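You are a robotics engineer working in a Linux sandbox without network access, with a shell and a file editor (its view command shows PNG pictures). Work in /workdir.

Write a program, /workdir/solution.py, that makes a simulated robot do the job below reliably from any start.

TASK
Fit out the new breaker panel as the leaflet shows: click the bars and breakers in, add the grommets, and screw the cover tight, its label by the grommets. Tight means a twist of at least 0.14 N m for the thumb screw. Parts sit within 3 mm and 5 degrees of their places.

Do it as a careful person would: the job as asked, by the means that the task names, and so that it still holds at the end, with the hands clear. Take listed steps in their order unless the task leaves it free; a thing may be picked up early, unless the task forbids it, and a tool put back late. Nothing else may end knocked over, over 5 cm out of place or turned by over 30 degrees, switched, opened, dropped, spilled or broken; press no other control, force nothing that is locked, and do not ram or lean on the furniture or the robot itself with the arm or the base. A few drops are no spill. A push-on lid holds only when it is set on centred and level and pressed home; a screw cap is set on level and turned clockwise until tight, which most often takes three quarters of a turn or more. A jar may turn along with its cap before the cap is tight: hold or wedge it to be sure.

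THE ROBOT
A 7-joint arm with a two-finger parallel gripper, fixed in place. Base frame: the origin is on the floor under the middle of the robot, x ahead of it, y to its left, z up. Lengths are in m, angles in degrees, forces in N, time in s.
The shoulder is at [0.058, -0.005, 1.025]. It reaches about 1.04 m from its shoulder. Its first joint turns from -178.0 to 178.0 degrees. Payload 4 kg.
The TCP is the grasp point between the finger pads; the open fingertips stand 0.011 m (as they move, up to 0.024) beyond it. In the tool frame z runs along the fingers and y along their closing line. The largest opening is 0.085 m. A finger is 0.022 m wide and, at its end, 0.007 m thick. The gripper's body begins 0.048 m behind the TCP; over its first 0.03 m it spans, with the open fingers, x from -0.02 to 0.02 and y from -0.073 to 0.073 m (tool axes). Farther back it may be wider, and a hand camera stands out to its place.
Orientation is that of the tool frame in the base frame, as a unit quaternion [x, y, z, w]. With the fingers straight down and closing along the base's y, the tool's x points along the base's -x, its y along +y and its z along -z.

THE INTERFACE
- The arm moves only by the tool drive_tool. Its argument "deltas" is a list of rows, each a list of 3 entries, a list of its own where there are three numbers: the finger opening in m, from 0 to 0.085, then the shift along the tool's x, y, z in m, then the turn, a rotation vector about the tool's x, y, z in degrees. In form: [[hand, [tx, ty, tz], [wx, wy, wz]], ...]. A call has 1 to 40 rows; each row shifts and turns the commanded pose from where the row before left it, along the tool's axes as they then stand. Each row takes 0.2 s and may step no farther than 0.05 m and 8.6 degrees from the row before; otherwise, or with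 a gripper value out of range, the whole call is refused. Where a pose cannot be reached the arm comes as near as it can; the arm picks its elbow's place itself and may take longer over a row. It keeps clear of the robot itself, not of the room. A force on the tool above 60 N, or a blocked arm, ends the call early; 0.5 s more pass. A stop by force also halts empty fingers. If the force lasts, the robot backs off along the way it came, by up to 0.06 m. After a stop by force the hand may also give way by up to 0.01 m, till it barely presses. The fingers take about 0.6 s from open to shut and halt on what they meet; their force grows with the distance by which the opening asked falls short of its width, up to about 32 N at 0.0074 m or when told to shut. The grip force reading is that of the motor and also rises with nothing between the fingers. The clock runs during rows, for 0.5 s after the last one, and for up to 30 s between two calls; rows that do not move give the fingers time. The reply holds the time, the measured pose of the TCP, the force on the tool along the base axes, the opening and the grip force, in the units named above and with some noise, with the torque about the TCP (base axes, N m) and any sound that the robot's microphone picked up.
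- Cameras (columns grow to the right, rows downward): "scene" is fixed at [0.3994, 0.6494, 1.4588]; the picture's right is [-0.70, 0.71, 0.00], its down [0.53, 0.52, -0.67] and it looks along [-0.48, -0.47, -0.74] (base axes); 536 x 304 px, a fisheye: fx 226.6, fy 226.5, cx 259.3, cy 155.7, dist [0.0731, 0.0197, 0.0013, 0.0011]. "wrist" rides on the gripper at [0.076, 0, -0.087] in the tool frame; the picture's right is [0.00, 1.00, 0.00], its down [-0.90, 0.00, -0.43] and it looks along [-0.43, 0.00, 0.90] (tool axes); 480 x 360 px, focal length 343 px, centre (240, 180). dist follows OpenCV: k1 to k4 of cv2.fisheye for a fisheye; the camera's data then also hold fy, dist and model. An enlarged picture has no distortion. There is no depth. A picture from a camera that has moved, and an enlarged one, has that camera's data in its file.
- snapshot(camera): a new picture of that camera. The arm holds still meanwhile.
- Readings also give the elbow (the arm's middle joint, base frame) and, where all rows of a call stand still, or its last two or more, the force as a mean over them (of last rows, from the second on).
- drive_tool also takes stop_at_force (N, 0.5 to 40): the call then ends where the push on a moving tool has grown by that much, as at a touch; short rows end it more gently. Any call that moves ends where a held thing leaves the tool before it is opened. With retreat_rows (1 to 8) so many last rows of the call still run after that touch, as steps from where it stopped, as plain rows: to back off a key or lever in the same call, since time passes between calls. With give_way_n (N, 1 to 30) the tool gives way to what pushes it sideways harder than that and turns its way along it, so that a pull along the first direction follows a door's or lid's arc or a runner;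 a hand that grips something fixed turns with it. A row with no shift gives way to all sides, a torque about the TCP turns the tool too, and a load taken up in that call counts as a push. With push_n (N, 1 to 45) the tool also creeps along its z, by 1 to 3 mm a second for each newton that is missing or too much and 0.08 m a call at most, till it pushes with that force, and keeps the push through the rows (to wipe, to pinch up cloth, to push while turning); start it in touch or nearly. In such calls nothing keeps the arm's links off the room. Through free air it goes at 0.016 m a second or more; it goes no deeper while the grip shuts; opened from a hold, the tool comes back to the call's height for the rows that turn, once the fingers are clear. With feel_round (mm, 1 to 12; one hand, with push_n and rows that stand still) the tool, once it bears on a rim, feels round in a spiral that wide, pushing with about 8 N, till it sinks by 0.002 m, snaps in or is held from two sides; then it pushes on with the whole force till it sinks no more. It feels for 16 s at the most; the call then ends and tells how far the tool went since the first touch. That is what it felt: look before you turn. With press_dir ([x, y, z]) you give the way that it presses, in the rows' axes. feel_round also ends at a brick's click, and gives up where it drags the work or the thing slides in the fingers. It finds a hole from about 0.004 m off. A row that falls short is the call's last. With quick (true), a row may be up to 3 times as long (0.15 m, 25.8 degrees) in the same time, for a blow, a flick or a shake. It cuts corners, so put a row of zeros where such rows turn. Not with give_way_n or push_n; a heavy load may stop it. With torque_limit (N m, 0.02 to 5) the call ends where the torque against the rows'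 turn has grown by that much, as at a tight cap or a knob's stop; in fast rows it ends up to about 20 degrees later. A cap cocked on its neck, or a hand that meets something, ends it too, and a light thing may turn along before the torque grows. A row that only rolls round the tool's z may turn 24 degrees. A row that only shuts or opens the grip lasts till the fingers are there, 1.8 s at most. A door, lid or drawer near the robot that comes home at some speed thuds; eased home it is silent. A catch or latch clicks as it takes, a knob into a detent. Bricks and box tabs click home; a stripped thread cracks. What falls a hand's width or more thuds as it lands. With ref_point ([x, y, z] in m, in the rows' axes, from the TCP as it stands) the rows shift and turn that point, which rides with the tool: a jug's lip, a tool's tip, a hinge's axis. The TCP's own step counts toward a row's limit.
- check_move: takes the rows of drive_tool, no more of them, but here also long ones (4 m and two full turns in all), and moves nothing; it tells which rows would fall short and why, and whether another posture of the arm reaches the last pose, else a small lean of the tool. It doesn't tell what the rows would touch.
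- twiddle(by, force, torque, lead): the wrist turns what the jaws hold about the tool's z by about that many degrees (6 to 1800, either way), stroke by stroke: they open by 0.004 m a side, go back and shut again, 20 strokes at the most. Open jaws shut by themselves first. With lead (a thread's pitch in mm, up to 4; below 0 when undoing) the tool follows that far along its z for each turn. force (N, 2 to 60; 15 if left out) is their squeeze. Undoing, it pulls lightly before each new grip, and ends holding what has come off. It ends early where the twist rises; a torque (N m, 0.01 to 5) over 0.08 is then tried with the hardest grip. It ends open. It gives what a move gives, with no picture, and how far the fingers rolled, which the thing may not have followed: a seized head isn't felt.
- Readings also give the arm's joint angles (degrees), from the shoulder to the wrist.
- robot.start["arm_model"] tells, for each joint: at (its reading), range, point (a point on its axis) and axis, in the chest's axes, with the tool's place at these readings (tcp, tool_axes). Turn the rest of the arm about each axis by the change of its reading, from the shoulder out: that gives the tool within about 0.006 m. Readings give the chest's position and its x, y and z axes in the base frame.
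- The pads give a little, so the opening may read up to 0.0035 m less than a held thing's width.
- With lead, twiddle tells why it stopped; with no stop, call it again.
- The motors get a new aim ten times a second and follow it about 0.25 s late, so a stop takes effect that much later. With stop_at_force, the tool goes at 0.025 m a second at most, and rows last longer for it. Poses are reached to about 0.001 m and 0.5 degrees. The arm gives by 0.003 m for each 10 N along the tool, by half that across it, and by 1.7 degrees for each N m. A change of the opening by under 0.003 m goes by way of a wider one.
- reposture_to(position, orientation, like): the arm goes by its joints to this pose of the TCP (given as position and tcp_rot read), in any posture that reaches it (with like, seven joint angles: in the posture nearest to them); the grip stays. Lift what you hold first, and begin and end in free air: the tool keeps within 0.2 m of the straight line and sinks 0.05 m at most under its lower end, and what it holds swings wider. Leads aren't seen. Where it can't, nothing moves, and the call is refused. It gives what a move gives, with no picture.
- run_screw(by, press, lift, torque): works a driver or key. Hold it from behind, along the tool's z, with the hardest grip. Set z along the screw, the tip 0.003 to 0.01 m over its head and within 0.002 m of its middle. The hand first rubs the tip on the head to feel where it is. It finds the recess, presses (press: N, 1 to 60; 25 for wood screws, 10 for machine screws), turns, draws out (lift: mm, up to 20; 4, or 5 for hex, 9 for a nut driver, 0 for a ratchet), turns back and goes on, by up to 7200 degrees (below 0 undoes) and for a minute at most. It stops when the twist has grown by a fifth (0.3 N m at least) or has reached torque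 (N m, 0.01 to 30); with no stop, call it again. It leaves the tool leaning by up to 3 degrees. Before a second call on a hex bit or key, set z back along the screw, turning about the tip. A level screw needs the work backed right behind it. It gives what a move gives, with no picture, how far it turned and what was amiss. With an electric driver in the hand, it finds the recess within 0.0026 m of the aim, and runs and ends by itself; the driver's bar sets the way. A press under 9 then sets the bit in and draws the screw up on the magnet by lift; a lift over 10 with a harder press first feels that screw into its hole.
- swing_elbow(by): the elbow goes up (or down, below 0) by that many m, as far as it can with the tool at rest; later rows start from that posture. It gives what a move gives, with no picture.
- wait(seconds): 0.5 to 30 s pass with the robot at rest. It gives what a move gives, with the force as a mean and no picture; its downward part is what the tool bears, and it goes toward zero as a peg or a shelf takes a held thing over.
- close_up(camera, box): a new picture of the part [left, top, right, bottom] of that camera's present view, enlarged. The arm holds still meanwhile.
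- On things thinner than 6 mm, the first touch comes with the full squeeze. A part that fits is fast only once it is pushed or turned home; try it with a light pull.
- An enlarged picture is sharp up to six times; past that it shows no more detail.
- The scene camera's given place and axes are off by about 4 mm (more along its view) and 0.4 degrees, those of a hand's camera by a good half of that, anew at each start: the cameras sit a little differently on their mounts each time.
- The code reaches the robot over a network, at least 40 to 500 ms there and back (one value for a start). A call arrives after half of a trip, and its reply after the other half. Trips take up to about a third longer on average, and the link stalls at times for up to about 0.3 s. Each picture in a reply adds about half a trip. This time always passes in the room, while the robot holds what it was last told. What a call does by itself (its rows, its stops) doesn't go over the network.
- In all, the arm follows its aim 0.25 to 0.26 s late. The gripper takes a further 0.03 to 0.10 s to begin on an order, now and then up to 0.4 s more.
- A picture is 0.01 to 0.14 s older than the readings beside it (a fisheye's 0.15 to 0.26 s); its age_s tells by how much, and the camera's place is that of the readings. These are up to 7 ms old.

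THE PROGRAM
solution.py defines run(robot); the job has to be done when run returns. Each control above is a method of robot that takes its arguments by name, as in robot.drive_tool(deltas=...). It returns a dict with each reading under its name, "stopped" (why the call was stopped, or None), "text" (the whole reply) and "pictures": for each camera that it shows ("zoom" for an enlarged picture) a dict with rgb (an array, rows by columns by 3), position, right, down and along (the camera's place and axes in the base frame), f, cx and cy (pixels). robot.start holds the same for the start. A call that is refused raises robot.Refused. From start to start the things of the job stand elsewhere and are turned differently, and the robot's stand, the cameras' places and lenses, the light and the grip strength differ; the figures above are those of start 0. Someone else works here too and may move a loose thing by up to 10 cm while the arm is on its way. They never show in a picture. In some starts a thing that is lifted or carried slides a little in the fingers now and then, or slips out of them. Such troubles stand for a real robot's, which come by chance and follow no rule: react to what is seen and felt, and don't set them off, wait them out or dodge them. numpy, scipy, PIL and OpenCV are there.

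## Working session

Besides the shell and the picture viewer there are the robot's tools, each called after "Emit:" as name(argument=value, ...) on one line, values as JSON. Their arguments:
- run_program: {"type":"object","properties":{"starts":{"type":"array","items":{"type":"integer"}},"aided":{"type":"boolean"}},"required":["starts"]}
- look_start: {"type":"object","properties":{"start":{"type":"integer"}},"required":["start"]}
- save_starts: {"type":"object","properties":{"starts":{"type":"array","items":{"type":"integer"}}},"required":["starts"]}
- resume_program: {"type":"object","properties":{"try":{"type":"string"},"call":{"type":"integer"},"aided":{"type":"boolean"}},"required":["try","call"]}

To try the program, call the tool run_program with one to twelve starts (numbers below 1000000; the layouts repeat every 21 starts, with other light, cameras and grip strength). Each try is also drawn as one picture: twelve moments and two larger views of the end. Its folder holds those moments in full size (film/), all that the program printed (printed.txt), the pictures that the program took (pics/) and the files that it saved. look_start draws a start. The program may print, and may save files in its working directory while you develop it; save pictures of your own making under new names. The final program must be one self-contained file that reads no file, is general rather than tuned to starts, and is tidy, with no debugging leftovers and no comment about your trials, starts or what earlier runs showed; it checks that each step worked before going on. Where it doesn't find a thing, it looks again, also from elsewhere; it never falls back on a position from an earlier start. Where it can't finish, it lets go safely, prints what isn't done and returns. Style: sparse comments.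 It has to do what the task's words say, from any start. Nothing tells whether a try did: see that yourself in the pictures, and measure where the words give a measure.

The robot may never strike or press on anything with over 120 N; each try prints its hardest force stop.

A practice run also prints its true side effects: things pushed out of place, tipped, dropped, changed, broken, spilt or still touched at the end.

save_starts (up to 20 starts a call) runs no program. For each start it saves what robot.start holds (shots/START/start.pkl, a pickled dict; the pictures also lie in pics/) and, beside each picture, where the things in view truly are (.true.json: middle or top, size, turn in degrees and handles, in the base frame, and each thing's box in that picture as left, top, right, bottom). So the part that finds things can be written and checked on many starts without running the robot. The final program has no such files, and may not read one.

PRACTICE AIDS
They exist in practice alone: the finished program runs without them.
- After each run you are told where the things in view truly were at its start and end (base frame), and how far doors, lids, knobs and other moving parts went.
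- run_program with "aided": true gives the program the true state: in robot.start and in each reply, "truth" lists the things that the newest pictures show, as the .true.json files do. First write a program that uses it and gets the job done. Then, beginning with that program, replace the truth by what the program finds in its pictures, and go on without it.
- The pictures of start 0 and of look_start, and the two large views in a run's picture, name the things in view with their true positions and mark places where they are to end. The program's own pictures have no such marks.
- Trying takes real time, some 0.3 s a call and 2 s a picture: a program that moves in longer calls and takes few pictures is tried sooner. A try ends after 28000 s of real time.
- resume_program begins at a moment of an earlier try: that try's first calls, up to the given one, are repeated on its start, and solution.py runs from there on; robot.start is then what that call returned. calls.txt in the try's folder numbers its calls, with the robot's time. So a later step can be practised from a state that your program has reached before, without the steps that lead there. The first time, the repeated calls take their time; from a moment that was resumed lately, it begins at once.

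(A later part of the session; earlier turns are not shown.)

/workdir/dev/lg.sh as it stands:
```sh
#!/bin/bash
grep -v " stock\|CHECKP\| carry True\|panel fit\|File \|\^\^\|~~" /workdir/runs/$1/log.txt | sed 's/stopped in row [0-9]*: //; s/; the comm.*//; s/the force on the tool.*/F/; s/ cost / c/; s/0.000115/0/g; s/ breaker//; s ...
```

```bash
cd /workdir; grep -h "EXP\|Traceback" runs/018_*/log.txt | cut -c1-170; for s in 56; do echo == $s; dev/lg.sh 018_start$s | sed -n '/FILLED 2/,$p' | head -40; done
```

```text
567 1112/122 EXP F 31.9 tilt 0.000115 [0.0 0.0 39.3] 0.12:T1 0.14:T1 0.16:T1 0.18:T2 0.20:T19 0.23:-20
692 1385/124 EXP F 31.7 tilt 30 [6.8 0.0 42.7] 0.12:-20
760 1560/127 EXP F 32 tilt 0.000115 [0.0 0.0 39.3] 0.12:T1 0.14:T5 0.16:T3 0.18:T2 0.20:T3 0.23:-20
827 1742/131 EXP F 31.6 tilt 0.000115 [0.0 0.0 39.3] 0.12:T1 0.14:T5 0.16:T3 0.18:T2 0.20:T18 0.23:-19
645 1183/147 EXP F 26.7 tilt 0.000115 [0.0 0.0 39.3] 0.12:T1 0.14:T1 0.16:T2 0.18:-20
761 1444/149 EXP F 26.5 tilt 15 [-0.3 0.0 41.6] 0.12:T5 0.14:T15 0.16:-20
830 1612/153 EXP F 27.1 tilt 0.000115 [0.0 0.0 39.3] 0.12:T17 0.14:T1 0.16:T19 0.18:-19
897 1779/157 EXP F 27.6 tilt 0.000115 [0.0 0.0 39.3] 0.12:-20
531 933/80 EXP F 43.3 tilt 0.000115 [0.0 0.0 39.3] 0.12:T0 0.14:T0 0.16:T1 0.18:T1 0.20:T1 0.23:T1 0.26:T2
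644 1182/82 EXP F 43.3 tilt 15 [-0.3 0.0 41.6] 0.12:T1 0.14:T1 0.16:T1 0.18:T1 0.20:T1 0.23:T1 0.26:T3
719 1353/84 EXP F 42.9 tilt 0.000115 [0.0 0.0 39.3] 0.12:T1 0.14:T1 0.16:T2 0.18:T1 0.20:T2 0.23:T9 0.26:T2
797 1520/87 EXP F 43.3 tilt 0.000115 [0.0 0.0 39.3] 0.12:T0 0.14:T1 0.16:T1 0.18:T2 0.20:T1 0.23:T2 0.26:T3
744 1548/172 EXP F 22.5 tilt 0.000115 [0.0 0.0 39.3] 0.12:T1 0.14:T1 0.16:T1 0.18:-20
875 1848/174 EXP F 23 tilt 30 [6.8 0.0 42.7] 0.12:T12 0.14:-19
973 2108/177 EXP F 22.2 tilt 15 [-0.3 0.0 41.6] 0.12:T3 0.14:T11 0.16:T2 0.18:-20
1040 2291/180 EXP F 22.9 tilt 0.000115 [0.0 0.0 39.3] 0.12:T3 0.14:T6 0.16:T2 0.18:T2 0.20:-20
624 1070/101 EXP F 36.6 tilt 0.000115 [0.0 0.0 39.3] 0.12:T0 0.14:T2 0.16:T1 0.18:T1 0.20:T1 0.23:T1 0.26:-19
759 1336/102 EXP F 36.7 tilt 30 [6.8 0.0 42.7] 0.12:T7 0.14:T1 0.16:T0 0.18:T8 0.20:T9 0.23:T6 0.26:T16
865 1593/107 EXP F 37.2 tilt 30 [6.8 0.0 42.7] 0.12:T0 0.14:T0 0.16:T1 0.18:T1 0.20:T12 0.23:-20
936 1755/110 EXP F 36.9 tilt 0.000115 [0.0 0.0 39.3] 0.12:T0 0.14:T1 0.16:T1 0.18:T1 0.20:T8 0.23:T3 0.26:-20
== 56
102 222/46 FILLED 2
102 222/48 move double final c0.615 w 0.044 hold [0.0 0.0 71.4] [0 0 -1.0] lean 0 0
104 227/48  inspect double 0.848 0.604 0.573 [0.167 0.311 0] -0.0542
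104 227/48  review yellow 1 0.38 0.809 0.893 0.57 [-0.330 0.385 0]
109 235/48  grip 44 [0.549 0.132 0.368] [0.140 0.160 0.070]
110 239/48  carry False [-0.7 -1.0 -1.4] [0.0947 0.145 0.167 0.185 0.185 0.105] the held thing left the tool
110 239/48  DROP double [-138.5 -63.3 140.7] 0.0334 
111 241/48 MISHAP the double slipped out of the fingers
116 248/49  review red 2 0.938 0.794 0.615 0.625 [0.169 0.048 0]
116 248/49  review red 2 0.587 0.836 0.683 0.58 [0.149 0.392 0]
116 248/49  review blue 2 1.11 0.797 0.711 0.582 [0.002 0.047 0]
116 248/50  review blue 2 1.08 0.827 0.693 0.607 [-0.022 0.558 0]
116 248/50  review yellow 2 1.32 0.815 0.647 0.577 [0.129 0.243 0]
116 248/50  review grommet 2 1.09 0.84 0.41 0.541 [-0.280 0.144 0]
116 248/50  review grommet 2 0.419 0.876 0.101 0.542 [0.001 -0.143 0]
116 248/50  review thumb screw 2 0.41 0.792 0.727 0.365 [-0.141 0.214 0]
116 248/52 
    hunt double [-33.2 -41.1 18.1] [1.0 0 0] [60.5 -1.7 15.8 9.7 48.8] 16.4 
    hunt double [-32.3 -41.7 18.1] [1.0 0 0] [53.6 -8.7 13.2 4.3 42.6] 18.9 
    hunt double [-13.8 -39.8 18.1] [1.0 0 0] [53.9 -7.3 20.4 4.7 43.4] 17.5 
    hunt double [-45.0 -17.9 57.5] [0.649 0.757 0.076] [61.0 -19.2 27.2 16.8 95.3] 6.15 
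    hunt double [-37.6 -25.5 42.8] [0.988 -0.021 0.154] [66.2 -13.6 29.4 23.0 97.7] 4.61 
    hunt double [-13.2 -24.1 53.8] [0.706 -0.7 0.109] [62.9 -17.0 26.4 17.2 89.5] 3.63 
    hunt double [-10.9 -31.3 59.2] [-0.746 -0.622 0.240] [61.1 -23.1 27.5 20.3 115.6] 3.62
120 256/52  review red 2 0.942 0.832 0.632 0.637 [0.159 -0.087 0]
120 256/53  review red 2 0.562 0.825 0.739 0.608 [0.663 -0.326 0]
120 256/53  review blue 2 1.11 0.788 0.701 0.605 [0.003 -0.056 0]
120 256/53  review blue 2 1.08 0.833 0.707 0.586 [-0.157 0.398 0]
120 256/53  review yellow 2 1.3 0.826 0.649 0.571 [0.031 0.114 0]
120 256/53  review grommet 2 1.09 0.841 0.449 0.53 [-0.106 -0.181 0]
120 256/53  review grommet 2 0.427 0.884 0.377 0.438 [0.125 -0.456 0]
120 256/53  review thumb screw 2 0.41 0.774 0.675 0.383 [-0.026 0.113 0]
120 256/55 
    hunt double [-11.8 -40.0 18.1] [1.0 0 0] [52.9 -5.2 20.0 5.3 48.4] 17.3 
    hunt double [-31.2 -40.7 18.1] [1.0 0 0] [51.3 -6.6 17.5 3.3 39.8] 20.7 
    hunt double [-52.5 -41.2 18.1] [-1.0 0 0] [57.9 -2.6 10.8 7.6 44.5] 16.7 
    hunt double [6.7 -28.0 54.7] [-0.710 -0.647 0.278] [65.3 -27.6 35.3 24.3 112.1] 6.79 
    hunt double [-37.7 -29.8 68.5] [-0.712 -0.681 0.170] [58.2 -16.8 22.5 17.7 114.1] 0.43 
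    hunt double [-39.4 -24.7 53.5] [0.729 -0.675 0.115] [61.7 -14.7 21.3 18.3 97.7] 4.01 
    hunt double [-38.8 -28.3 61.0] [0.983 -0.054 0.176] [56.3 -9.9 18.1 15.2 105.9] 1.5
```

View /workdir/runs/018_start56/film.png

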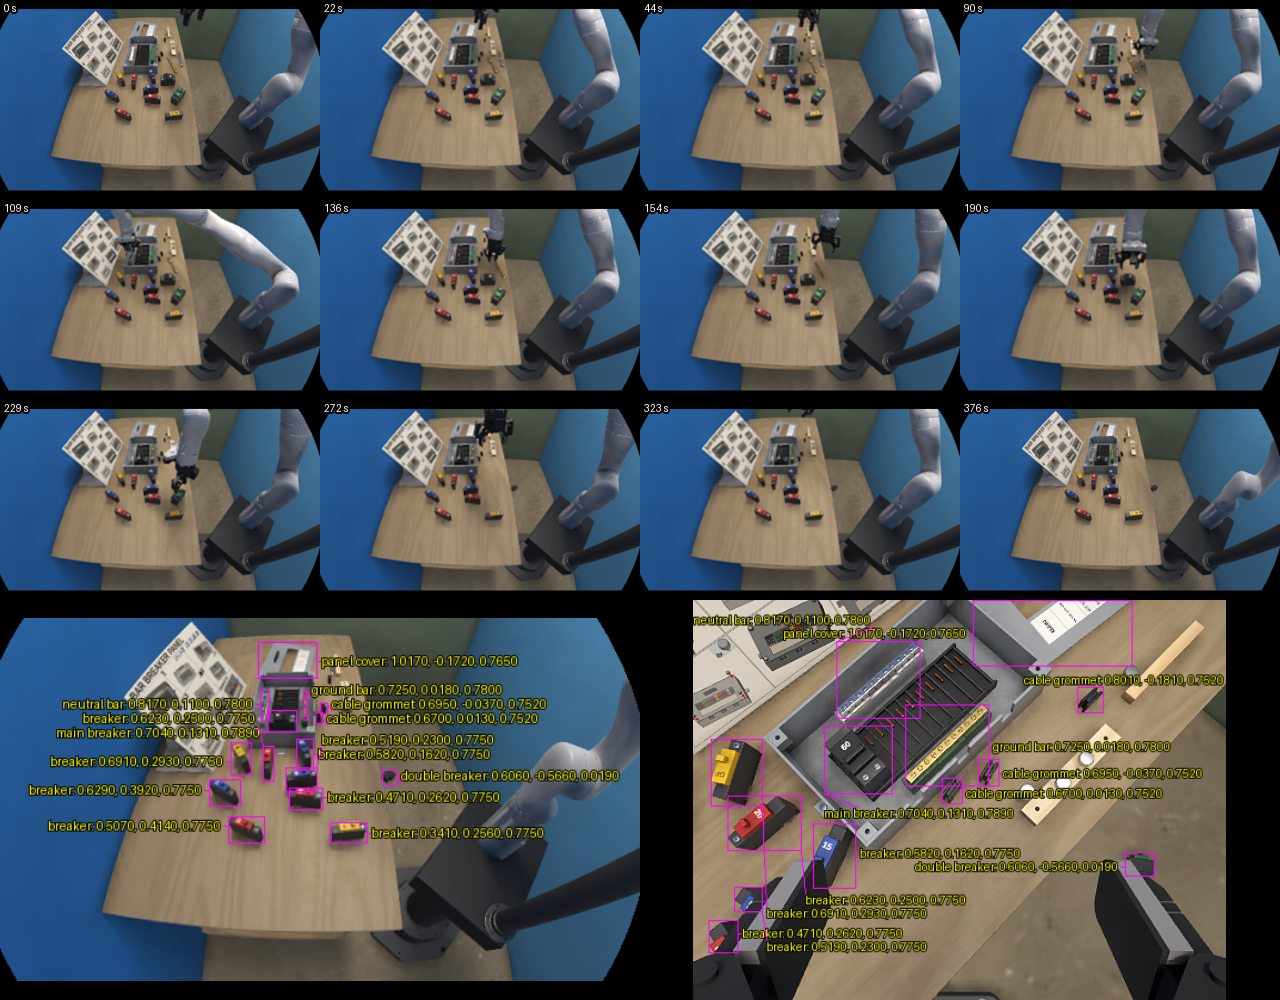

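```bash
cd /workdir; for d in runs/018_*; do echo == $d; grep "DROP\|MISHAP\|snatch\|^[0-9]* [0-9/]* slide\|blocked\|travel stopped" $d/log.txt | cut -c1-150 | awk '{k=$3" "$4" "$5" "$6" "$7; if (k==p) {c++} else {if (c) print "   (+"c" more)"; c=0; print}; p=k}' | head -14; done
```

```text
== runs/018_start21
399 784/74  DROP cover [264.4 -37.7 176.7] 0.034 
400 786/74 MISHAP the cover slipped out of the fingers
435 855/83 MISHAP the cover is not where it was
458 903/95 MISHAP the cover was missed
   (+5 more)
563 1114/147 MISHAP the cover is not where it was
581 1152/155 MISHAP the cover was missed
592 1178/164 MISHAP the cover is not where it was
   (+1 more)
623 1244/183 MISHAP the cover was missed
== runs/018_start29
196 336/63  DROP red breaker [-43.3 -10.3 152.8] 0.0334 thud
197 338/63 MISHAP the red breaker slipped out of the fingers
== runs/018_start33
29 96/33 travel stopped fell short
51 130/43 slide ground bar 23 0.012 0.004 [1.9 1.9 2.6 3.0 5.7] 0.0911 from [-105.1 -124.9 10.7] [-42.5 -42.4 0.0] [-0.301 0.321 -0.898] to [-107.4 -1
403 820/89  DROP cover [195.5 -21.3 145.0] 0.059 
404 821/89 MISHAP the cover slipped out of the fingers
537 1017/98 MISHAP the cover does not go in
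561 1070/110 MISHAP the cover is not where it was
   (+3 more)
598 1152/134 travel stopped fell short
606 1170/141 MISHAP the cover is not where it was
   (+3 more)
643 1252/164 travel stopped fell short
   (+1 more)
652 1270/172 MISHAP the cover is not where it was
671 1311/180 MISHAP the cover was missed
== runs/018_start34
47 115/47 slide ground bar 35 0.012 0.008 [1.8 1.8 2.1 2.1 2.1] 0.0911 from [-165.5 -117.2 7.7] [-42.4 -42.4 0.0] [0.226 0.159 -0.961] to [-145.1 -161
337 652/96 slide grommet 43 0.013 0.008 [0.634 0.663 0.720 0.749 0.874] 0.0859 from [189.8 -88.7 7.4] [30.0 0.0 0.0] [0.020 0.113 -0.993] to [205.9 -8
== runs/018_start37
453 784/82 MISHAP the thumb screw is not where it was
514 892/129 slide thumb screw 40 0.019 0.013 [10.5 10.5 10.6 10.7 10.7] inf from [117.4 -238.7 12.6] [21.2 21.2 0.0] [-0.259 0.249 -0.933] to [146.5 -
514 892/132 snatch thumb screw [-283.4 -61.2 19.1] 0.019 0.013 [-0.500 0.256 -0.827] [-0.015 -0.958 -0.288]
== runs/018_start38
379 640/102 travel stopped fell short
510 839/127 slide grommet 48 0.03 0.004 [1.5 1.9 1.9 2.0 3.1] 0.457 from [191.4 -43.3 9.7] [0.0 -60.0 0.0] [0.027 0.144 -0.989] to [191.7 -103.9 11.6]
613 1009/147 MISHAP the thumb screw was missed
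== runs/018_start41
== runs/018_start43
35 100/35  DROP neutral bar [-61.5 -164.3 88.3] 0 
36 102/35 MISHAP the neutral bar slipped out of the fingers
237 503/64  DROP blue breaker [-205.1 -55.3 118.4] 0.0336 
238 504/64 MISHAP the blue breaker slipped out of the fingers
450 905/97 slide cover 69 0 0 [7.3 10.1 10.1 10.4 10.6] 2.35 from [326.6 0.7 13.8] [-45.2 -69.6 0.0] [0.629 0.217 -0.746] to [337.3 -77.0 24.5] 20.4
469 947/107 slide cover 62 0 0 [4.7 5.4 5.4 5.6 6.5] 1.77 from [258.9 -39.0 10.6] [-6.4 -21.0 0.0] [0.221 0.440 -0.870] to [338.1 -76.7 22.4] 5.99
488 988/117 slide cover 61 0 0 [4.6 5.8 5.8 6.0 6.0] 1.69 from [411.0 -29.2 19.0] [-36.8 9.5 0.0] [0.632 0.464 -0.621] to [310.7 -63.2 13.3] 7.92
508 1030/126 slide cover 43 0 0 [5.0 5.2 5.3 5.4 5.5] 2.4 from [403.3 -26.4 16.8] [-21.4 4.9 0.0] [0.677 0.369 -0.637] to [316.0 -63.9 13.0] 4.58
508 1030/126 MISHAP the cover was not reached
508 1030/128 slide cover 47 0 0 [4.4 4.4 5.2 5.3 5.5] 1.23 from [403.2 -26.3 23.7] [-37.0 8.4 0.0] [0.636 0.375 -0.674] to [303.2 -62.7 13.0] 7.92
527 1073/139 slide cover 63 0 0 [4.1 4.9 5.0 5.1 5.2] 1.04 from [402.2 -16.3 23.1] [-37.4 6.8 0.0] [0.623 0.448 -0.641] to [305.4 -57.4 13.2] 7.92
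546 1118/150 slide cover 53 0 0 [4.0 4.9 4.9 5.1 5.1] 1.89 from [324.1 26.7 16.8] [-3.8 -21.7 0.0] [0.527 0.453 -0.719] to [335.4 -77.1 13.2] 2.47
== runs/018_start49
75 137/41 slide ground bar 78 0.012 0.008 [1.1 1.1 1.1 1.2 1.2] 0.0911 from [-99.2 -131.4 12.4] [-21.1 -21.3 0.0] [-0.420 0.368 -0.829] to [-112.1 -15
433 726/84  DROP cover [-262.9 33.4 146.6] 0 thud
434 727/84 MISHAP the cover slipped out of the fingers
854 1577/107 travel stopped fell short
== runs/018_start51
28 54/55 slide neutral bar 74 0.012 0.004 [0.523 0.523 0.523 0.523 0.523] 0.0911 from [-114.1 -215.5 4.4] [21.2 21.2 0.0] [0.000 0.000 -1.000] to [-98
   (+1 more)
66 172/112 slide neutral bar 75 0.012 0.004 [0.504 0.594 0.704 0.704 0.704] 0.0911 from [-94.1 -220.7 4.4] [30.0 -0.0 0.0] [-0.000 0.000 -1.000] to [-
68 202/112 MISHAP the neutral bar is not where it was
77 219/130 slide neutral bar 46 0.012 0.004 [0.547 0.547 0.588 0.588 0.706] 0.0911 from [-176.3 -230.2 4.4] [-30.0 0.0 0.0] [-0.000 -0.000 -1.000] to 
96 266/150 slide neutral bar 43 0.012 0.004 [0.778 0.778 0.818 0.818 0.938] 0.291 from [-199.7 -226.8 6.4] [-30.0 0.0 0.0] [-0.005 0.029 -1.000] to [-
116 317/171 slide neutral bar 37 0.012 0.008 [0.8 0.9 1.2 1.4 1.5] 0.291 from [-227.3 -225.4 4.4] [30.0 -0.0 0.0] [-0.000 -0.000 -1.000] to [-207.4 -2
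136 370/195 slide neutral bar 44 0.012 0.004 [1.0 1.0 1.1 1.2 1.3] 0.0911 from [-193.3 -224.2 10.5] [60.0 -0.0 0.0] [0.496 0.065 -0.866] to [-148.6 -2
154 424/229 slide neutral bar 64 0.012 0.004 [0.511 0.588 0.711 0.711 0.719] 0.0911 from [-137.5 -223.4 4.4] [21.2 21.2 0.0] [-0.000 -0.000 -1.000] to
174 489/268 slide neutral bar 92 0.012 0.004 [0.543 0.543 0.543 0.569 0.569] 0.0911 from [-124.9 -203.4 4.4] [0.0 30.0 0.0] [-0.000 -0.000 -1.000] to 
192 556/297 slide neutral bar 71 0.012 0.004 [0.533 0.533 0.563 0.563 0.709] 0.0911 from [-114.7 -170.2 4.4] [21.2 -21.2 0.0] [-0.000 -0.000 -1.000] t
211 614/322 slide neutral bar 88 0.012 0.004 [0.608 0.608 0.608 0.621 0.621] 0.0911 from [-87.3 -188.3 4.4] [21.2 21.2 0.0] [0.000 0.000 -1.000] to [-
230 670/345 slide neutral bar 93 0.012 0.004 [0.570 0.590 0.747 0.809 0.852] 0.0911 from [-94.8 -168.2 6.4] [30.0 -0.0 0.0] [-0.000 -0.000 -1.000] to 
249 722/374 slide neutral bar 87 0.012 0.004 [0.734 0.743 0.922 0.949 0.958] 0.291 from [-51.4 -168.1 4.4] [-30.0 0.0 0.0] [-0.000 0.000 -1.000] to [-
== runs/018_start56
53 133/35  blocked [0.7 -1.1 5.4] [-0.300 0.700 0.600] stopped in row 5: the force on the tool 
56 138/35 MISHAP the ground bar was not reached
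110 239/48  DROP double breaker [-138.5 -63.3 140.7] 0.0334 
111 241/48 MISHAP the double breaker slipped out of the fingers
== runs/018_start61
122 226/43  DROP red breaker [-95.2 18.1 153.2] 0.0336 thud
123 228/43 MISHAP the red breaker slipped out of the fingers
297 526/72  DROP yellow breaker [-363.1 72.4 78.9] 0.0331 
298 527/72 MISHAP the yellow breaker slipped out of the fingers
365 653/91  DROP blue breaker [69.3 4.9 146.2] 0.0335 
366 655/91 MISHAP the blue breaker slipped out of the fingers
```

```bash
cd /workdir; dev/lg.sh 018_start21 | sed -n '/FILLED 14/,$p' | grep -v "review\|^    hunt\|^[0-9]* [0-9/]* $" | head -70
```

```text
382 750/68 FILLED 14
390 764/70  measure cover 0.943 0.974 0.767 [-0.045 0.153 -0.550] [0.029 -0.058 0.009]
390 764/73 move cover [-400.0 -25.0 7.6] c10.5 w 0.045 hold [137.5 -3.5 17.7] [0 0.707 -0.707] lean 45 45
392 770/73  inspect cover 0.871 0.963 0.664 [0.049 0.236 0] -0.014
398 781/73  grip 45.3 [-0.8 -0.5 1.5] [-0.260 0.210 0.370]
399 784/74  carry False [0.5 1.0 0.8] [0.137 0.162 0.193 0.193 0.193 0.164 0.121 0.0601 0.0391] the held thing left the tool
399 784/74  DROP cover [264.4 -37.7 176.7] 0.034 
400 786/74 MISHAP the cover slipped out of the fingers
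409 802/81 move cover [-400.0 -25.0 7.6] c9.86 w 0.07 hold [0.0 40.1 20.9] [0 0.866 -0.5] lean 60 60
411 811/81  inspect cover 0.818 0.959 0.64 [-0.139 0.071 0] -0.0322
416 819/82  grip 69.7 [-0.081 0.617 0.674] [0.010 0.120 0.730]
418 831/82  carry False [-1.3 2.5 -1.7] [0.122 0.14 0.165 0.166 0.166 0.141 0.123 0.0625 0.0415] fell short
421 834/82  in hand cover 0.132 0.189 [-0.2 0.1 -3.1] [0.237 -0.068 -0.001]
428 844/82  lower [-1.1 1.4 -11.8] [-0.9 -0.9 -0.4]  F
435 855/83  measure cover 0.199 -0.15 0.1 [-6.3 6.7 19.0] [-2.8 4.6 1.5]
435 855/83 MISHAP the cover is not where it was
448 882/94 move cover final c1.64 w 0.008 hold [1.9 52.0 30.3] [0.383 0 -0.924] lean 24 22.5
450 889/94  inspect cover 0.482 0.79 0.38 [0.688 0.319 0] 0.0501
455 898/95  grip 0 [0.004 -0.337 -0.425] [-0.250 -0.220 -0.450]
458 903/95 MISHAP the cover was missed
467 919/103 move cover final c2.53 w 0.008 hold [-13.0 52.0 31.7] [0.259 0 -0.966] lean 17.2 15
469 926/103  inspect cover 0.472 0.788 0.408 [-0.001 0.668 0] -0.0354
474 935/103  grip 0.2 [0.287 0.078 -0.631] [-0.190 0.2 -0.1]
477 940/103 MISHAP the cover was missed
486 957/112 move cover final c3.14 w 0.008 hold [1.9 52.0 30.3] [0.383 0 -0.924] lean 23.9 22.5
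488 964/112  inspect cover 0.484 0.809 0.391 [0.761 0.452 0] -0.00129
493 972/112  grip 0.1 [-0.4 0.5 1.2] [0 0.040 0.030]
496 977/112 MISHAP the cover was missed
505 994/120 move cover final c3.5 w 0.008 hold [-27.9 52.0 39.6] [0.383 0 -0.924] lean 24 22.5
507 1001/121  inspect cover 0.497 0.829 0.398 [0.614 0.561 0] 0.0377
511 1008/121  grip 0 [-0.508 0.124 -0.395] [-0.010 -0.5 0.050]
514 1013/121 MISHAP the cover was missed
523 1030/128 move cover final c3.97 w 0.008 hold [-13.0 52.0 31.7] [0.259 0 -0.966] lean 17.2 15
525 1036/129  inspect cover 0.482 0.813 0.395 [-0.547 -0.257 0] -0.0374
530 1045/129  grip 0 [-0.378 0.465 0.023] [0.090 0.080 0.120]
533 1050/129 MISHAP the cover was missed
542 1067/137 move cover final c4.08 w 0.07 hold [0.0 43.9 21.1] [0 0.259 -0.966] lean 6.3 15
544 1076/138  inspect cover 0.631 0.751 0.48 [-0.267 0.204 0] -0.00458
549 1084/138  grip 59.5 [0.5 -0.4 2.2] [0.7 -0.6 3.1]
552 1089/138 MISHAP the cover was missed
561 1107/147 move cover final c2.19 w 0.008 hold [-4.3 52.0 29.9] [0.259 0 -0.966] lean 17.3 15
563 1114/147  inspect cover 0.411 0.896 0.358 [0.399 -0.394 0] 0.0265
563 1114/147 MISHAP the cover is not where it was
572 1131/154 move cover final c4.79 w 0.07 hold [0.0 45.4 22.7] [0 0.609 -0.793] lean 28.8 37.5
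574 1140/155  inspect cover 0.683 0.724 0.469 [0.077 0.325 0] -0.05
578 1147/155  grip 59 [-0.8 2.0 1.7] [0.4 1.1 3.2]
581 1152/155 MISHAP the cover was missed
590 1170/163 move cover final c2.19 w 0.008 hold [-4.3 52.0 29.9] [0.259 0 -0.966] lean 17.4 15
592 1178/164  inspect cover 0.433 0.888 0.376 [0.140 -0.074 0] 0.0607
592 1178/164 MISHAP the cover is not where it was
601 1196/172 move cover final c2.2 w 0.008 hold [-4.3 52.0 29.9] [0.259 0 -0.966] lean 17.4 15
603 1203/172  inspect cover 0.422 0.893 0.37 [0.036 -0.344 0] 0.0443
603 1203/172 MISHAP the cover is not where it was
612 1222/182 move cover final c5.08 w 0.008 hold [-27.9 52.0 39.6] [0.383 0 -0.924] lean 24 22.5
614 1229/182  inspect cover 0.489 0.849 0.386 [0.066 0.115 0] 0.00818
620 1239/183  grip 0 [0.653 -0.319 0.029] [0.020 0.350 0.020]
623 1244/183 MISHAP the cover was missed
632 1260/191 move cover final c4.65 w 0.008 hold [1.9 52.0 30.3] [0.383 0 -0.924] lean 24 22.5
634 1268/191  inspect cover 0.493 0.802 0.396 [-0.956 -0.190 0] -0.0267
640 1277/192  grip 0.4 [-0.407 0.275 0.281] [0.140 0.160 -0.210]
643 1282/192 MISHAP the cover was missed
```

View /workdir/runs/018_start21/film.png

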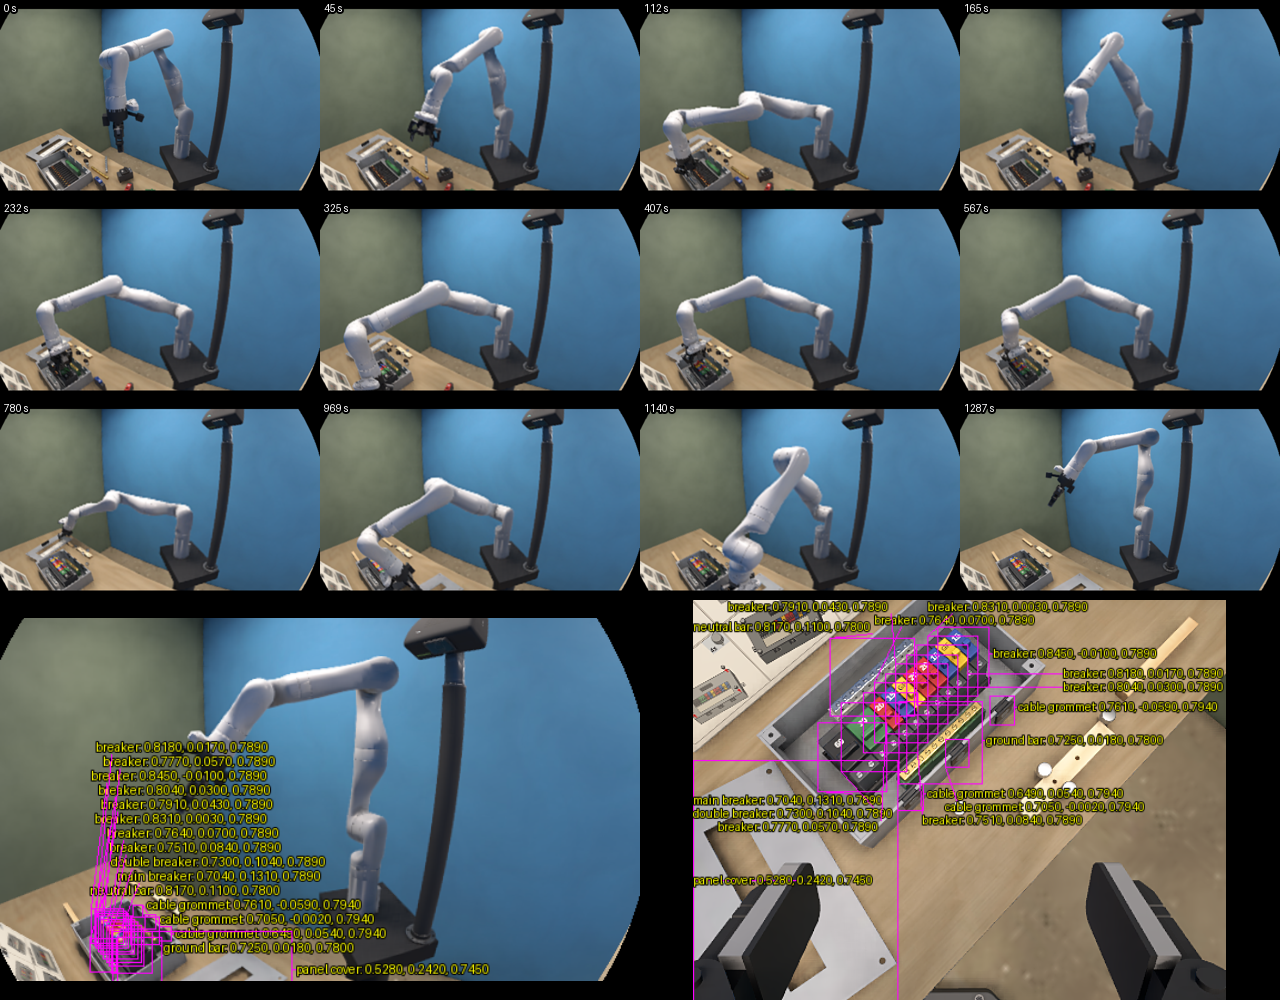

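```bash
cd /workdir; dev/lg.sh 018_start33 | sed -n '/FILLED 14/,$p' | grep -v "review\|^    hunt\|^[0-9]* [0-9/]* $" | head -44; echo; dev/lg.sh 018_start49 | sed -n '/FILLED 14/,/FILLED 15/p' | grep -v "review\|^    hunt\|^[0-9]* [0-9/]* $"; echo;  dev/lg.sh 018_start43 | sed -n '/FILLED 14/,/FILLED 15/p' | grep -v "review\|^    hunt\|^[0-9]* [0-9/]* $" | cut -c1-220
```

```text
386 784/84 FILLED 14
394 799/86  measure cover 0.945 0.972 0.801 [0.007 -0.156 -0.228] [0.062 -0.054 -0.023]
394 799/88 move cover final c4.81 w 0.07 hold [0.0 45.4 22.7] [0 0.609 -0.793] lean 40.6 37.5
396 805/89  inspect cover 0.864 0.988 0.772 [-0.067 0.467 0] 0.0231
402 815/89  grip 70.1 [0.306 0.813 0.960] [-0.350 0.080 0.380]
403 820/89  carry False [-0.1 -1.4 2.5] [0.141 0.159 0.159 0.153 0.152 0.112] the held thing left the tool
403 820/89  DROP cover [195.5 -21.3 145.0] 0.059 
404 821/89 MISHAP the cover slipped out of the fingers
413 838/96 move cover final c5.33 w 0.07 hold [0.0 47.9 26.6] [0 0.707 -0.707] lean 49.3 45
415 844/96  inspect cover 0.848 0.99 0.799 [0.074 0.328 0] 0.051
420 854/96  grip 69.7 [-0.320 -0.039 0.909] [-0.470 -0.360 0.330]
423 862/97  in hand cover 0.491 0.631 [0.0 -0.6 -9.8] [0.2 -1.3 0.0]
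430 872/97  lower [-0.4 0.7 10.7] [-0.2 -0.1 -3.3]  F
433 875/97  in hand cover 0.692 0.833 [0.0 -0.3 -5.1] [0.0 1.6 0.0]
440 885/97  lower [0.4 -0.5 9.7] [0.1 0.1 -4.7]  F
448 896/97  lower [1.9 -0.1 6.2] [0.4 -2.1 -3.8]  F
456 907/97  lower [-0.7 0.4 7.5] [0.7 -0.8 -3.6]  F
459 909/98  in hand cover 0.352 0.667 [-0.0 1.1 -4.4] [-0.3 2.1 -0.0]
464 917/98  lower [0.4 1.7 7.1] [-1.3 0.8 -2.1]  F
472 928/98  lower [-1.4 -0.3 6.5] [0.0 -0.3 -2.7]  F
480 939/98  lower [1.6 2.3 7.3] [0.6 0.7 -2.6]  F
488 950/98  lower [-1.1 0.7 5.3] [-0.6 -0.9 -5.4]  F
491 952/98  in hand cover 0.141 0.646 [-0.005 0.852 0.564] [-0.042 0.853 0]
498 963/98  lower [2.0 -0.1 7.0] [0.3 0.4 -2.9]  F
504 972/98  lower [-1.1 1.5 6.8] [-1.4 -0.1 -2.5]  F
512 983/98  lower [1.5 -0.0 6.6] [0.0 -0.1 -1.6]  F
520 994/98  lower [-1.6 -1.0 6.3] [-1.4 0.6 -1.7]  F
528 1005/98  lower [-1.7 2.9 5.8] [0.8 0.1 -2.2]  F
536 1016/98  lower [-0.7 -1.1 6.3] [0.7 2.2 -1.9]  F
537 1017/98 MISHAP the cover does not go in
540 1026/99  in hand cover 0.0768 0.0864 [0.0 -0.0 -3.0] [0.001 -0.002 0]
543 1031/99  lower [0.0 0.7 3.2] [-0.1 0.9 -2.3]  F
559 1062/110 move cover final c1.55 w 0.008 hold [-9.3 52.0 30.1] [0.5 0 -0.866] lean 31.2 30
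561 1070/110  inspect cover 0.41 0.963 0.408 [-0.037 -0.158 0] 0.0521
561 1070/110 MISHAP the cover is not where it was
570 1088/118 move cover final c1.55 w 0.008 hold [-9.3 52.0 30.1] [0.5 0 -0.866] lean 31.2 30
572 1095/118  inspect cover 0.398 0.959 0.403 [-0.066 -0.317 0] 0.13
572 1095/118 MISHAP the cover is not where it was
581 1112/126 move cover final c1.54 w 0.008 hold [-9.3 52.0 30.1] [0.5 0 -0.866] lean 31.1 30
583 1119/126  inspect cover 0.393 0.96 0.398 [-0.049 -0.262 0] 0.104
583 1119/126 MISHAP the cover is not where it was
592 1137/133 move cover final c1.54 w 0.008 hold [-9.3 52.0 30.1] [0.5 0 -0.866] lean 31.2 30
594 1144/133  inspect cover 0.411 0.961 0.413 [-0.039 0.136 0] 0.0854
594 1144/133 MISHAP the cover is not where it was

395 661/77 FILLED 14
403 672/79  measure cover 0.91 0.963 0.713 [-0.323 0.177 0.412] [-0.072 0.138 -0.079]
403 672/81 move cover [-400.0 50.0 7.6] c7.31 w 0.008 hold [-39.0 52.0 27.3] [0.866 0 -0.5] lean 59.8 60
405 677/82  inspect cover 0.911 0.971 0.7 [0.083 0.948 0] -0.0843
410 684/82  grip 8.1 [0.079 0.420 0.525] [0.590 0.030 -0.250]
414 697/82  in hand cover 0.836 0.873 [0.092 0.041 -0.574] [0.273 -0.029 0.039]
417 702/82  lower [-1.2 -0.3 -6.3] [0.3 0.5 -3.4]  F
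424 711/83  measure cover 0.918 0.954 0.719 [0.092 -0.372 0.906] [0.136 -0.188 0.032]
424 711/83 move cover final c0.66 w 0.008 hold [-2.2 52.0 31.1] [0.131 0 -0.991] lean 7.69 7.5
426 714/83  inspect cover 0.91 0.932 0.715 [0.097 0.401 0] 0.0849
432 722/84  grip 8.1 [0.8 1.4 0.3] [0.0 1.0 0.9]
433 726/84  carry False [-0.2 -0.6 1.2] [0.0762 0.145 0.165 0.165 0.164 0.16 0.12] the held thing left the tool
433 726/84  DROP cover [-262.9 33.4 146.6] 0 thud
434 727/84 MISHAP the cover slipped out of the fingers
443 742/90 move cover final c0.581 w 0.008 hold [-2.2 52.0 31.1] [0.131 0 -0.991] lean 7.55 7.5
445 747/90  inspect cover 0.926 0.935 0.715 [-0.2 1.0 0.0] 0.0251
451 755/91  grip 8 [0.7 -0.587 -0.143] [0.030 0.190 0.170]
454 763/91  in hand cover 0.91 0.93 [-0.648 0.024 -0.231] [-0.059 -0.034 -0.011]
461 772/91  lower [0.131 0.368 0.724] [-0.3 -0.1 -2.8]  F
468 781/92  measure cover 0.925 0.471 0.783 [0.303 0.692 0.791] [0.133 0.042 -0.016]
468 781/92  holes [0.3 0.7 0.7 0.3 0.7 0.9 0.3 0.7 0.5 0.3 0.7 1.1]
468 781/92 FILLED 15

442 892/89 FILLED 14
450 905/91  measure cover 0.939 0.98 0.788 [0.079 -0.246 -0.119] [-0.077 0.061 0.033]
450 905/97 slide cover 69 0 0 [7.3 10.1 10.1 10.4 10.6] 2.35 from [326.6 0.7 13.8] [-45.2 -69.6 0.0] [0.629 0.217 -0.746] to [337.3 -77.0 24.5] 20.4
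452 914/97  inspect cover 0.859 0.953 0.73 [-0.142 0.065 0] -0.0601
456 924/97  slid 0.2 [-44.4 -70.4 1.9] [1.7 -0.4 2.2] 
469 947/107 slide cover 62 0 0 [4.7 5.4 5.4 5.6 6.5] 1.77 from [258.9 -39.0 10.6] [-6.4 -21.0 0.0] [0.221 0.440 -0.870] to [338.1 -76.7 22.4] 5.99
471 957/108  inspect cover 0.888 0.786 0.763 [-0.193 -0.450 0] 0.0927
475 965/108  slid 0.3 [-6.4 -21.2 0.5] [-0.2 -0.5 -0.4] 
488 988/117 slide cover 61 0 0 [4.6 5.8 5.8 6.0 6.0] 1.69 from [411.0 -29.2 19.0] [-36.8 9.5 0.0] [0.632 0.464 -0.621] to [310.7 -63.2 13.3] 7.92
490 996/117  inspect cover 0.952 0.96 0.705 [-0.265 0.323 0] -0.0107
495 1007/118  slid 0 [-19.6 1.0 7.0] [-0.7 -2.0 -0.7] F
508 1030/126 slide cover 43 0 0 [5.0 5.2 5.3 5.4 5.5] 2.4 from [403.3 -26.4 16.8] [-21.4 4.9 0.0] [0.677 0.369 -0.637] to [316.0 -63.9 13.0] 4.58
508 1030/126 MISHAP the cover was not reached
508 1030/128 slide cover 47 0 0 [4.4 4.4 5.2 5.3 5.5] 1.23 from [403.2 -26.3 23.7] [-37.0 8.4 0.0] [0.636 0.375 -0.674] to [303.2 -62.7 13.0] 7.92
510 1040/128  inspect cover 0.933 0.963 0.738 [-0.256 0.219 0] 0.0362
514 1049/129  slid 0 [-37.2 7.9 1.2] [0.8 0.7 0.1] 
527 1073/139 slide cover 63 0 0 [4.1 4.9 5.0 5.1 5.2] 1.04 from [402.2 -16.3 23.1] [-37.4 6.8 0.0] [0.623 0.448 -0.641] to [305.4 -57.4 13.2] 7.92
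529 1085/140  inspect cover 0.935 0.784 0.643 [-0.167 0.4 0] -0.0644
533 1094/140  slid 0.1 [-35.3 4.8 5.0] [-3.3 -1.6 3.3] 
546 1118/150 slide cover 53 0 0 [4.0 4.9 4.9 5.1 5.1] 1.89 from [324.1 26.7 16.8] [-3.8 -21.7 0.0] [0.527 0.453 -0.719] to [335.4 -77.1 13.2] 2.47
548 1127/150  inspect cover 0.953 0.906 0.731 [-0.621 0.331 0] 0.112
552 1135/151  slid 0 [-3.1 -20.3 4.4] [2.9 -0.4 3.2] 
565 1158/157 move cover [-400.0 50.0 7.6] c7.82 w 0.008 hold [-35.1 52.0 30.8] [0.793 0 -0.609] lean 52.4 52.5
567 1165/158  inspect cover 0.957 0.956 0.767 [-0.488 -0.193 0] -0.0251
572 1174/158  grip 7.8 [-0.147 -0.230 0.627] [1.0 -1.6 1.6]
576 1188/159  in hand cover 0.253 0.467 [-0.5 0.0 -8.7] [0.1 -1.4 -0.0]
579 1194/159  lower [0.0 0.6 -4.4] [0.3 0.1 -2.7]  F
586 1205/160  measure cover 0.913 0.957 0.743 [-0.1 -0.0 1.6] [-0.025 0.329 -0.342]
586 1205/160 move cover final c0.654 w 0.008 hold [-2.2 52.0 31.1] [0.131 0 -0.991] lean 7.17 7.5
588 1208/160  inspect cover 0.931 0.926 0.755 [0.2 1.5 -0.0] -0.205
592 1217/161  grip 8 [-0.152 0.028 -0.565] [0.020 -0.360 0.340]
595 1225/162  in hand cover 0.782 0.948 [-0.423 0.055 -0.753] [0.303 0.078 -0.015]
602 1236/162  lower [0.143 -0.615 0.437] [-0.4 0.5 -1.1]  F
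609 1247/162  measure cover 0.949 0.438 0.785 [0.314 -0.467 0.369] [0.087 -0.1 0.180]
609 1247/162  holes [0.572 -0.927 -0.012 0.056 -0.007 0.750 0.570 -0.006 0.5 0.058 -0.928 0.237]
609 1247/162 FILLED 15
```

```bash
cd /workdir; dev/lg.sh 018_start29 | sed -n '/DROP/,$p' | grep -v "review" | head -36; grep -n "" runs/018_start29/calls.txt | sed -n '195,208p' | cut -c1-150; ls runs/018_start29/pics | tail -70 | head -20
```

```text
196 336/63  DROP red [-43.3 -10.3 152.8] 0.0334 thud
197 338/63 MISHAP the red slipped out of the fingers
202 343/67 
    hunt red [-76.6 14.2 8.6] [-1.0 0 0] [58.9 51.1 37.6 3.2 12.5] 11.6 
    hunt red [-34.6 -13.2 8.6] [-1.0 0 0] [62.1 -4.1 52.2 3.3 15.4] 11.6 
    hunt red [43.9 179.0 8.6] [-1.0 0 0] [99.7 -4.6 77.4 3.7 6.2] 6.87 
    hunt red [6.7 177.0 140.7] [0.455 0.757 -0.469] [89.4 -100.0 57.2 1.4 3.4] 3.35 
    hunt red [36.6 174.7 158.0] [0.713 -0.026 0.701] [99.9 -100.0 66.3 1.6 2.9] 2.94 
    hunt red [36.3 181.3 145.2] [0.723 -0.594 -0.353] [70.1 -100.0 24.5 1.3 5.8] 5.61 
    hunt red [22.1 178.5 165.0] [-0.150 0.989 -0.018] [46.2 -100.0 23.5 0.0 2.4] 3.33
206 350/69 
    hunt red [-121.7 -3.9 8.6] [-1.0 0 0] [56.1 40.5 27.8 6.8 14.4] 11.6 
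    hunt red [-118.0 4.0 8.6] [-1.0 0 0] [55.2 38.3 22.2 6.3 15.9] 11.6 
    hunt red [-119.8 -5.5 8.6] [-1.0 0 0] [40.9 27.7 7.7 3.3 28.4] 14.7 
    hunt red [-43.0 197.7 171.7] [-0.410 -0.491 -0.769] [84.1 -100.0 59.5 2.0 4.8] 3.87 
    hunt red [-78.8 184.6 167.3] [-0.790 0.435 0.433] [80.6 -100.0 72.1 2.7 6.7] 6.41 
    hunt red [-69.5 192.2 169.5] [0.909 0.403 0.105] [0.0 0.0 38.9 -0.2 0.5] 3.85 
    hunt red [-68.8 180.4 155.6] [-0.213 -0.962 -0.171] [99.4 -100.0 49.4 1.0 1.9] 7.82
210 358/71 
    hunt red [-363.9 -68.7 34.6] [0 0 1.0] [80.1 -11.1 58.0 51.0 132.2] 17.8 
    hunt red [-363.9 -68.6 34.6] [0 0 1.0] [80.0 -11.1 58.0 50.3 130.8] 17.7
214 364/74 
    hunt red [-364.1 -68.7 34.6] [0 0 1.0] [81.8 -12.3 55.9 45.8 113.0] 17.3 
    hunt red [-360.1 -59.4 34.6] [0 0 1.0] [44.4 -37.7 23.3 1.1 110.1] 18.4
218 372/77 
    hunt red [-133.6 -2.1 8.6] [-1.0 0 0] [44.1 48.6 22.5 6.1 8.2] 16.6 
    hunt red [-133.6 -5.3 37.6] [0 -1.0 0] [61.6 16.3 34.3 12.5 48.1] 6.4 
    hunt red [-141.2 7.3 8.6] [-1.0 0 0] [35.6 48.9 10.4 4.4 18.8] 15.5 
    hunt red [-130.7 -6.7 40.4] [-0.231 -0.664 -0.711] [48.6 38.7 21.3 8.3 52.4] 3.25 
    hunt red [-133.1 -5.2 41.2] [0.009 1.0 0.007] [72.9 13.0 43.6 20.4 56.7] 3.11 
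    hunt red [-133.0 -5.3 41.2] [-0.009 -1.0 0.006] [73.4 13.4 39.8 21.0 57.2] 3.08 
    hunt red [-136.1 2.9 40.8] [0.017 0.758 -0.652] [38.3 34.9 5.0 3.1 66.3] 3.65
222 379/80 
    hunt red [-144.5 -37.4 8.6] [1.0 0 0] [28.7 32.9 12.2 0.3 52.9] 8.7 
    hunt red [-120.8 -32.6 8.6] [1.0 0 0] [31.1 40.4 3.6 4.0 34.1] 12.6 
    hunt red [-125.0 -20.4 8.6] [1.0 0 0] [43.9 40.9 12.3 7.8 28.4] 11.6 
195:195 331.8 s drive_tool
196:196 336.2 s drive_tool
197:197 337.6 s drive_tool
198:198 338.7 s drive_tool
199:199 340.5 s drive_tool
200:200 340.5 s snapshot
201:201 343.4 s drive_tool
202:202 343.4 s snapshot
203:203 347.7 s drive_tool
204:204 347.7 s snapshot
205:205 350.4 s drive_tool
206:206 350.4 s snapshot
207:207 355.3 s drive_tool
208:208 355.4 s snapshot
240_wrist.json
240_wrist.png
242_wrist.json
242_wrist.png
244_wrist.json
244_wrist.png
246_wrist.json
246_wrist.png
249_wrist.json
249_wrist.png
251_wrist.json
251_wrist.png
253_wrist.json
253_wrist.png
255_wrist.json
255_wrist.png
257_wrist.json
257_wrist.png
260_wrist.json
260_wrist.png
```

```bash
cd /workdir; dev/lg.sh 018_start61 | sed -n '/DROP blue/,$p' | grep -v "review" | head -34; ls runs/018_start61/pics | grep png | tail -44 | head -8
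```

```text
365 653/91  DROP blue [69.3 4.9 146.2] 0.0335 
366 655/91 MISHAP the blue slipped out of the fingers
371 662/94 
    hunt blue [81.6 81.7 8.6] [1.0 0 0] [35.5 15.6 0.8 1.3 18.3] 15.6 
    hunt blue [89.7 77.8 8.6] [1.0 0 0] [44.9 9.3 21.5 2.9 27.9] 11.6 
    hunt blue [83.4 57.6 8.6] [-1.0 0 0] [25.1 14.7 1.5 -2.0 25.5] 15 
    hunt blue [57.7 50.1 97.0] [-0.622 -0.501 0.602] [47.7 7.7 19.1 12.4 135.6] 3.31 
    hunt blue [69.5 52.7 90.9] [0.016 -0.747 0.665] [67.2 17.7 34.0 38.7 129.8] 6.25 
    hunt blue [56.8 47.3 90.5] [0.942 0.282 0.180] [42.8 6.9 11.4 4.9 105.8] 1.89 
    hunt blue [62.9 74.6 65.2] [0.816 -0.031 0.577] [36.0 3.6 13.2 -3.4 111.5] 2.6
375 669/96 
    hunt blue [60.3 51.0 8.6] [1.0 0 0] [41.9 45.6 12.2 5.3 26.9] 11.6 
    hunt blue [57.1 56.3 8.6] [1.0 0 0] [48.6 31.1 6.8 7.3 40.4] 11.6 
    hunt blue [27.4 76.1 8.6] [1.0 0 0] [45.8 35.1 12.0 4.7 26.0] 11.6 
    hunt blue [68.9 50.8 92.8] [-0.027 -0.689 0.724] [52.9 13.7 18.0 19.8 131.7] 5.11 
    hunt blue [51.5 63.0 84.6] [-0.647 -0.702 0.298] [50.5 5.8 16.3 12.9 111.1] 3.97 
    hunt blue [64.2 42.8 96.7] [-0.716 -0.654 0.244] [46.6 8.5 10.1 8.6 101.0] 6.68 
    hunt blue [58.9 43.1 98.1] [0.808 0.463 0.365] [45.4 0.5 10.5 6.1 110.6] 4.96
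379 678/97 
383 684/97 
387 689/100 
    hunt blue [13.9 -6.4 8.6] [-1.0 0 0] [71.4 -9.2 49.8 5.4 17.8] 11.6 
    hunt blue [23.7 -6.4 8.6] [1.0 0 0] [70.0 -13.7 43.9 5.2 18.3] 11.6 
    hunt blue [-42.0 -6.4 8.6] [-1.0 0 0] [67.5 -8.7 46.2 4.0 15.4] 11.6 
    hunt blue [3.4 6.4 108.0] [0.575 0.691 -0.438] [73.0 -56.2 16.0 9.2 32.7] 5.29 
    hunt blue [26.8 -27.2 109.9] [-0.366 0.490 -0.791] [74.3 -73.1 25.5 4.5 26.9] 3.1 
    hunt blue [4.0 11.5 108.6] [-0.395 -0.673 -0.625] [63.6 -46.1 5.5 4.7 24.0] 2.84
391 697/102 
395 704/103 
399 709/104 
403 717/105 
407 722/105 
411 728/108 
    hunt blue [59.8 60.3 8.6] [-1.0 0 0] [56.3 8.0 18.7 4.7 25.0] 11.6 
344_wrist.png
346_wrist.png
349_wrist.png
357_wrist.png
365_wrist.png
374_wrist.png
383_wrist.png
386_wrist.png
```

```bash
cd /workdir; cat dev/mont.py; ls runs/018_start29/pics | grep png | tr '\n' ' '; echo;  ls runs/018_start61/pics | grep png | tr '\n' ' '; ls runs/018_start61/film
```

```text
import sys, glob
from PIL import Image, ImageDraw
def mont(files, out, cols=4, scale=1.0):
    ims=[Image.open(f).convert('RGB') for f in files]
    w=int(max(i.size[0] for i in ims)*scale); h=int(max(i.size[1] for i in ims)*scale)
    W=Image.new('RGB',(w*min(cols,len(ims)),h*((len(ims)+cols-1)//cols)))
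    for k,(f,i) in enumerate(zip(files,ims)):
        i=i.resize((int(i.size[0]*scale),int(i.size[1]*scale)),Image.LANCZOS)
        ImageDraw.Draw(i).text((3,3),f.split('/')[-1][:-4],fill=(255,0,255))
        W.paste(i,((k%cols)*w,(k//cols)*h))
    W.save(out)
if __name__=='__main__':
    mont(sys.argv[3:], 'my/m.png', int(sys.argv[1]), float(sys.argv[2]))
000_scene.png 000_wrist.png 005_wrist.png 008_wrist.png 010_wrist.png 013_wrist.png 016_wrist.png 018_wrist.png 021_wrist.png 023_wrist.png 025_wrist.png 028_wrist.png 030_wrist.png 032_wrist.png 035_wrist.png 038_wrist.png 040_wrist.png 043_wrist.png 045_wrist.png 047_wrist.png 050_wrist.png 052_wrist.png 054_wrist.png 057_wrist.png 059_wrist.png 061_wrist.png 064_wrist.png 066_wrist.png 068_wrist.png 071_wrist.png 080_wrist.png 092_wrist.png 095_wrist.png 104_wrist.png 114_wrist.png 116_wrist.png 124_wrist.png 134_wrist.png 137_wrist.png 145_wrist.png 157_wrist.png 159_wrist.png 167_wrist.png 176_wrist.png 179_wrist.png 188_wrist.png 195_wrist.png 197_wrist.png 205_wrist.png 217_wrist.png 219_wrist.png 229_wrist.png 231_wrist.png 233_wrist.png 236_wrist.png 238_wrist.png 240_wrist.png 242_wrist.png 244_wrist.png 246_wrist.png 249_wrist.png 251_wrist.png 253_wrist.png 255_wrist.png 257_wrist.png 260_wrist.png 262_wrist.png 264_wrist.png 266_wrist.png 268_wrist.png 270_wrist.png 272_wrist.png 274_wrist.png 277_wrist.png 279_wrist.png 281_wrist.png 283_wrist.png 285_wrist.png 287_wrist.png 290_wrist.png 292_wrist.png 294_wrist.png 296_wrist.png 298_wrist.png 300_wrist.png 302_wrist.png 305_wrist.png 307_wrist.png 309_wrist.png 311_wrist.png 313_wrist.png 
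000_scene.png 000_wrist.png 005_wrist.png 008_wrist.png 010_wrist.png 013_wrist.png 016_wrist.png 018_wrist.png 021_wrist.png 023_wrist.png 025_wrist.png 028_wrist.png 030_wrist.png 032_wrist.png 035_wrist.png 038_wrist.png 048_wrist.png 061_wrist.png 064_wrist.png 073_wrist.png 086_wrist.png 089_wrist.png 099_wrist.png 112_wrist.png 114_wrist.png 124_wrist.png 136_wrist.png 138_wrist.png 151_wrist.png 153_wrist.png 155_wrist.png 157_wrist.png 161_wrist.png 163_wrist.png 165_wrist.png 167_wrist.png 170_wrist.png 178_wrist.png 190_wrist.png 193_wrist.png 201_wrist.png 213_wrist.png 216_wrist.png 224_wrist.png 234_wrist.png 243_wrist.png 250_wrist.png 258_wrist.png 265_wrist.png 268_wrist.png 277_wrist.png 287_wrist.png 289_wrist.png 299_wrist.png 310_wrist.png 312_wrist.png 320_wrist.png 327_wrist.png 329_wrist.png 340_wrist.png 342_wrist.png 344_wrist.png 346_wrist.png 349_wrist.png 357_wrist.png 365_wrist.png 374_wrist.png 383_wrist.png 386_wrist.png 394_wrist.png 402_wrist.png 412_wrist.png 414_wrist.png 416_wrist.png 418_wrist.png 420_wrist.png 422_wrist.png 424_wrist.png 426_wrist.png 428_wrist.png 431_wrist.png 433_wrist.png 435_wrist.png 437_wrist.png 439_wrist.png 441_wrist.png 443_wrist.png 445_wrist.png 447_wrist.png 449_wrist.png 451_wrist.png 453_wrist.png 456_wrist.png 458_wrist.png 460_wrist.png 462_wrist.png 464_wrist.png 466_wrist.png 468_wrist.png 470_wrist.png 472_wrist.png 474_wrist.png 476_wrist.png 478_wrist.png 481_wrist.png 00_0s.png
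01_28s.png
02_87s.png
03_115s.png
04_146s.png
05_183s.png
06_245s.png
07_315s.png
08_397s.png
09_492s.png
10_653s.png
11_773s.png
```

```bash
cd /workdir; a=runs/018_start29/pics; b=runs/018_start61/pics; python3 dev/mont.py 4 0.9 $a/{229,231,233,236,246,249,251,253}_wrist.png $b/{412,414,416,418}_wrist.png
```

```text
(no output)
```

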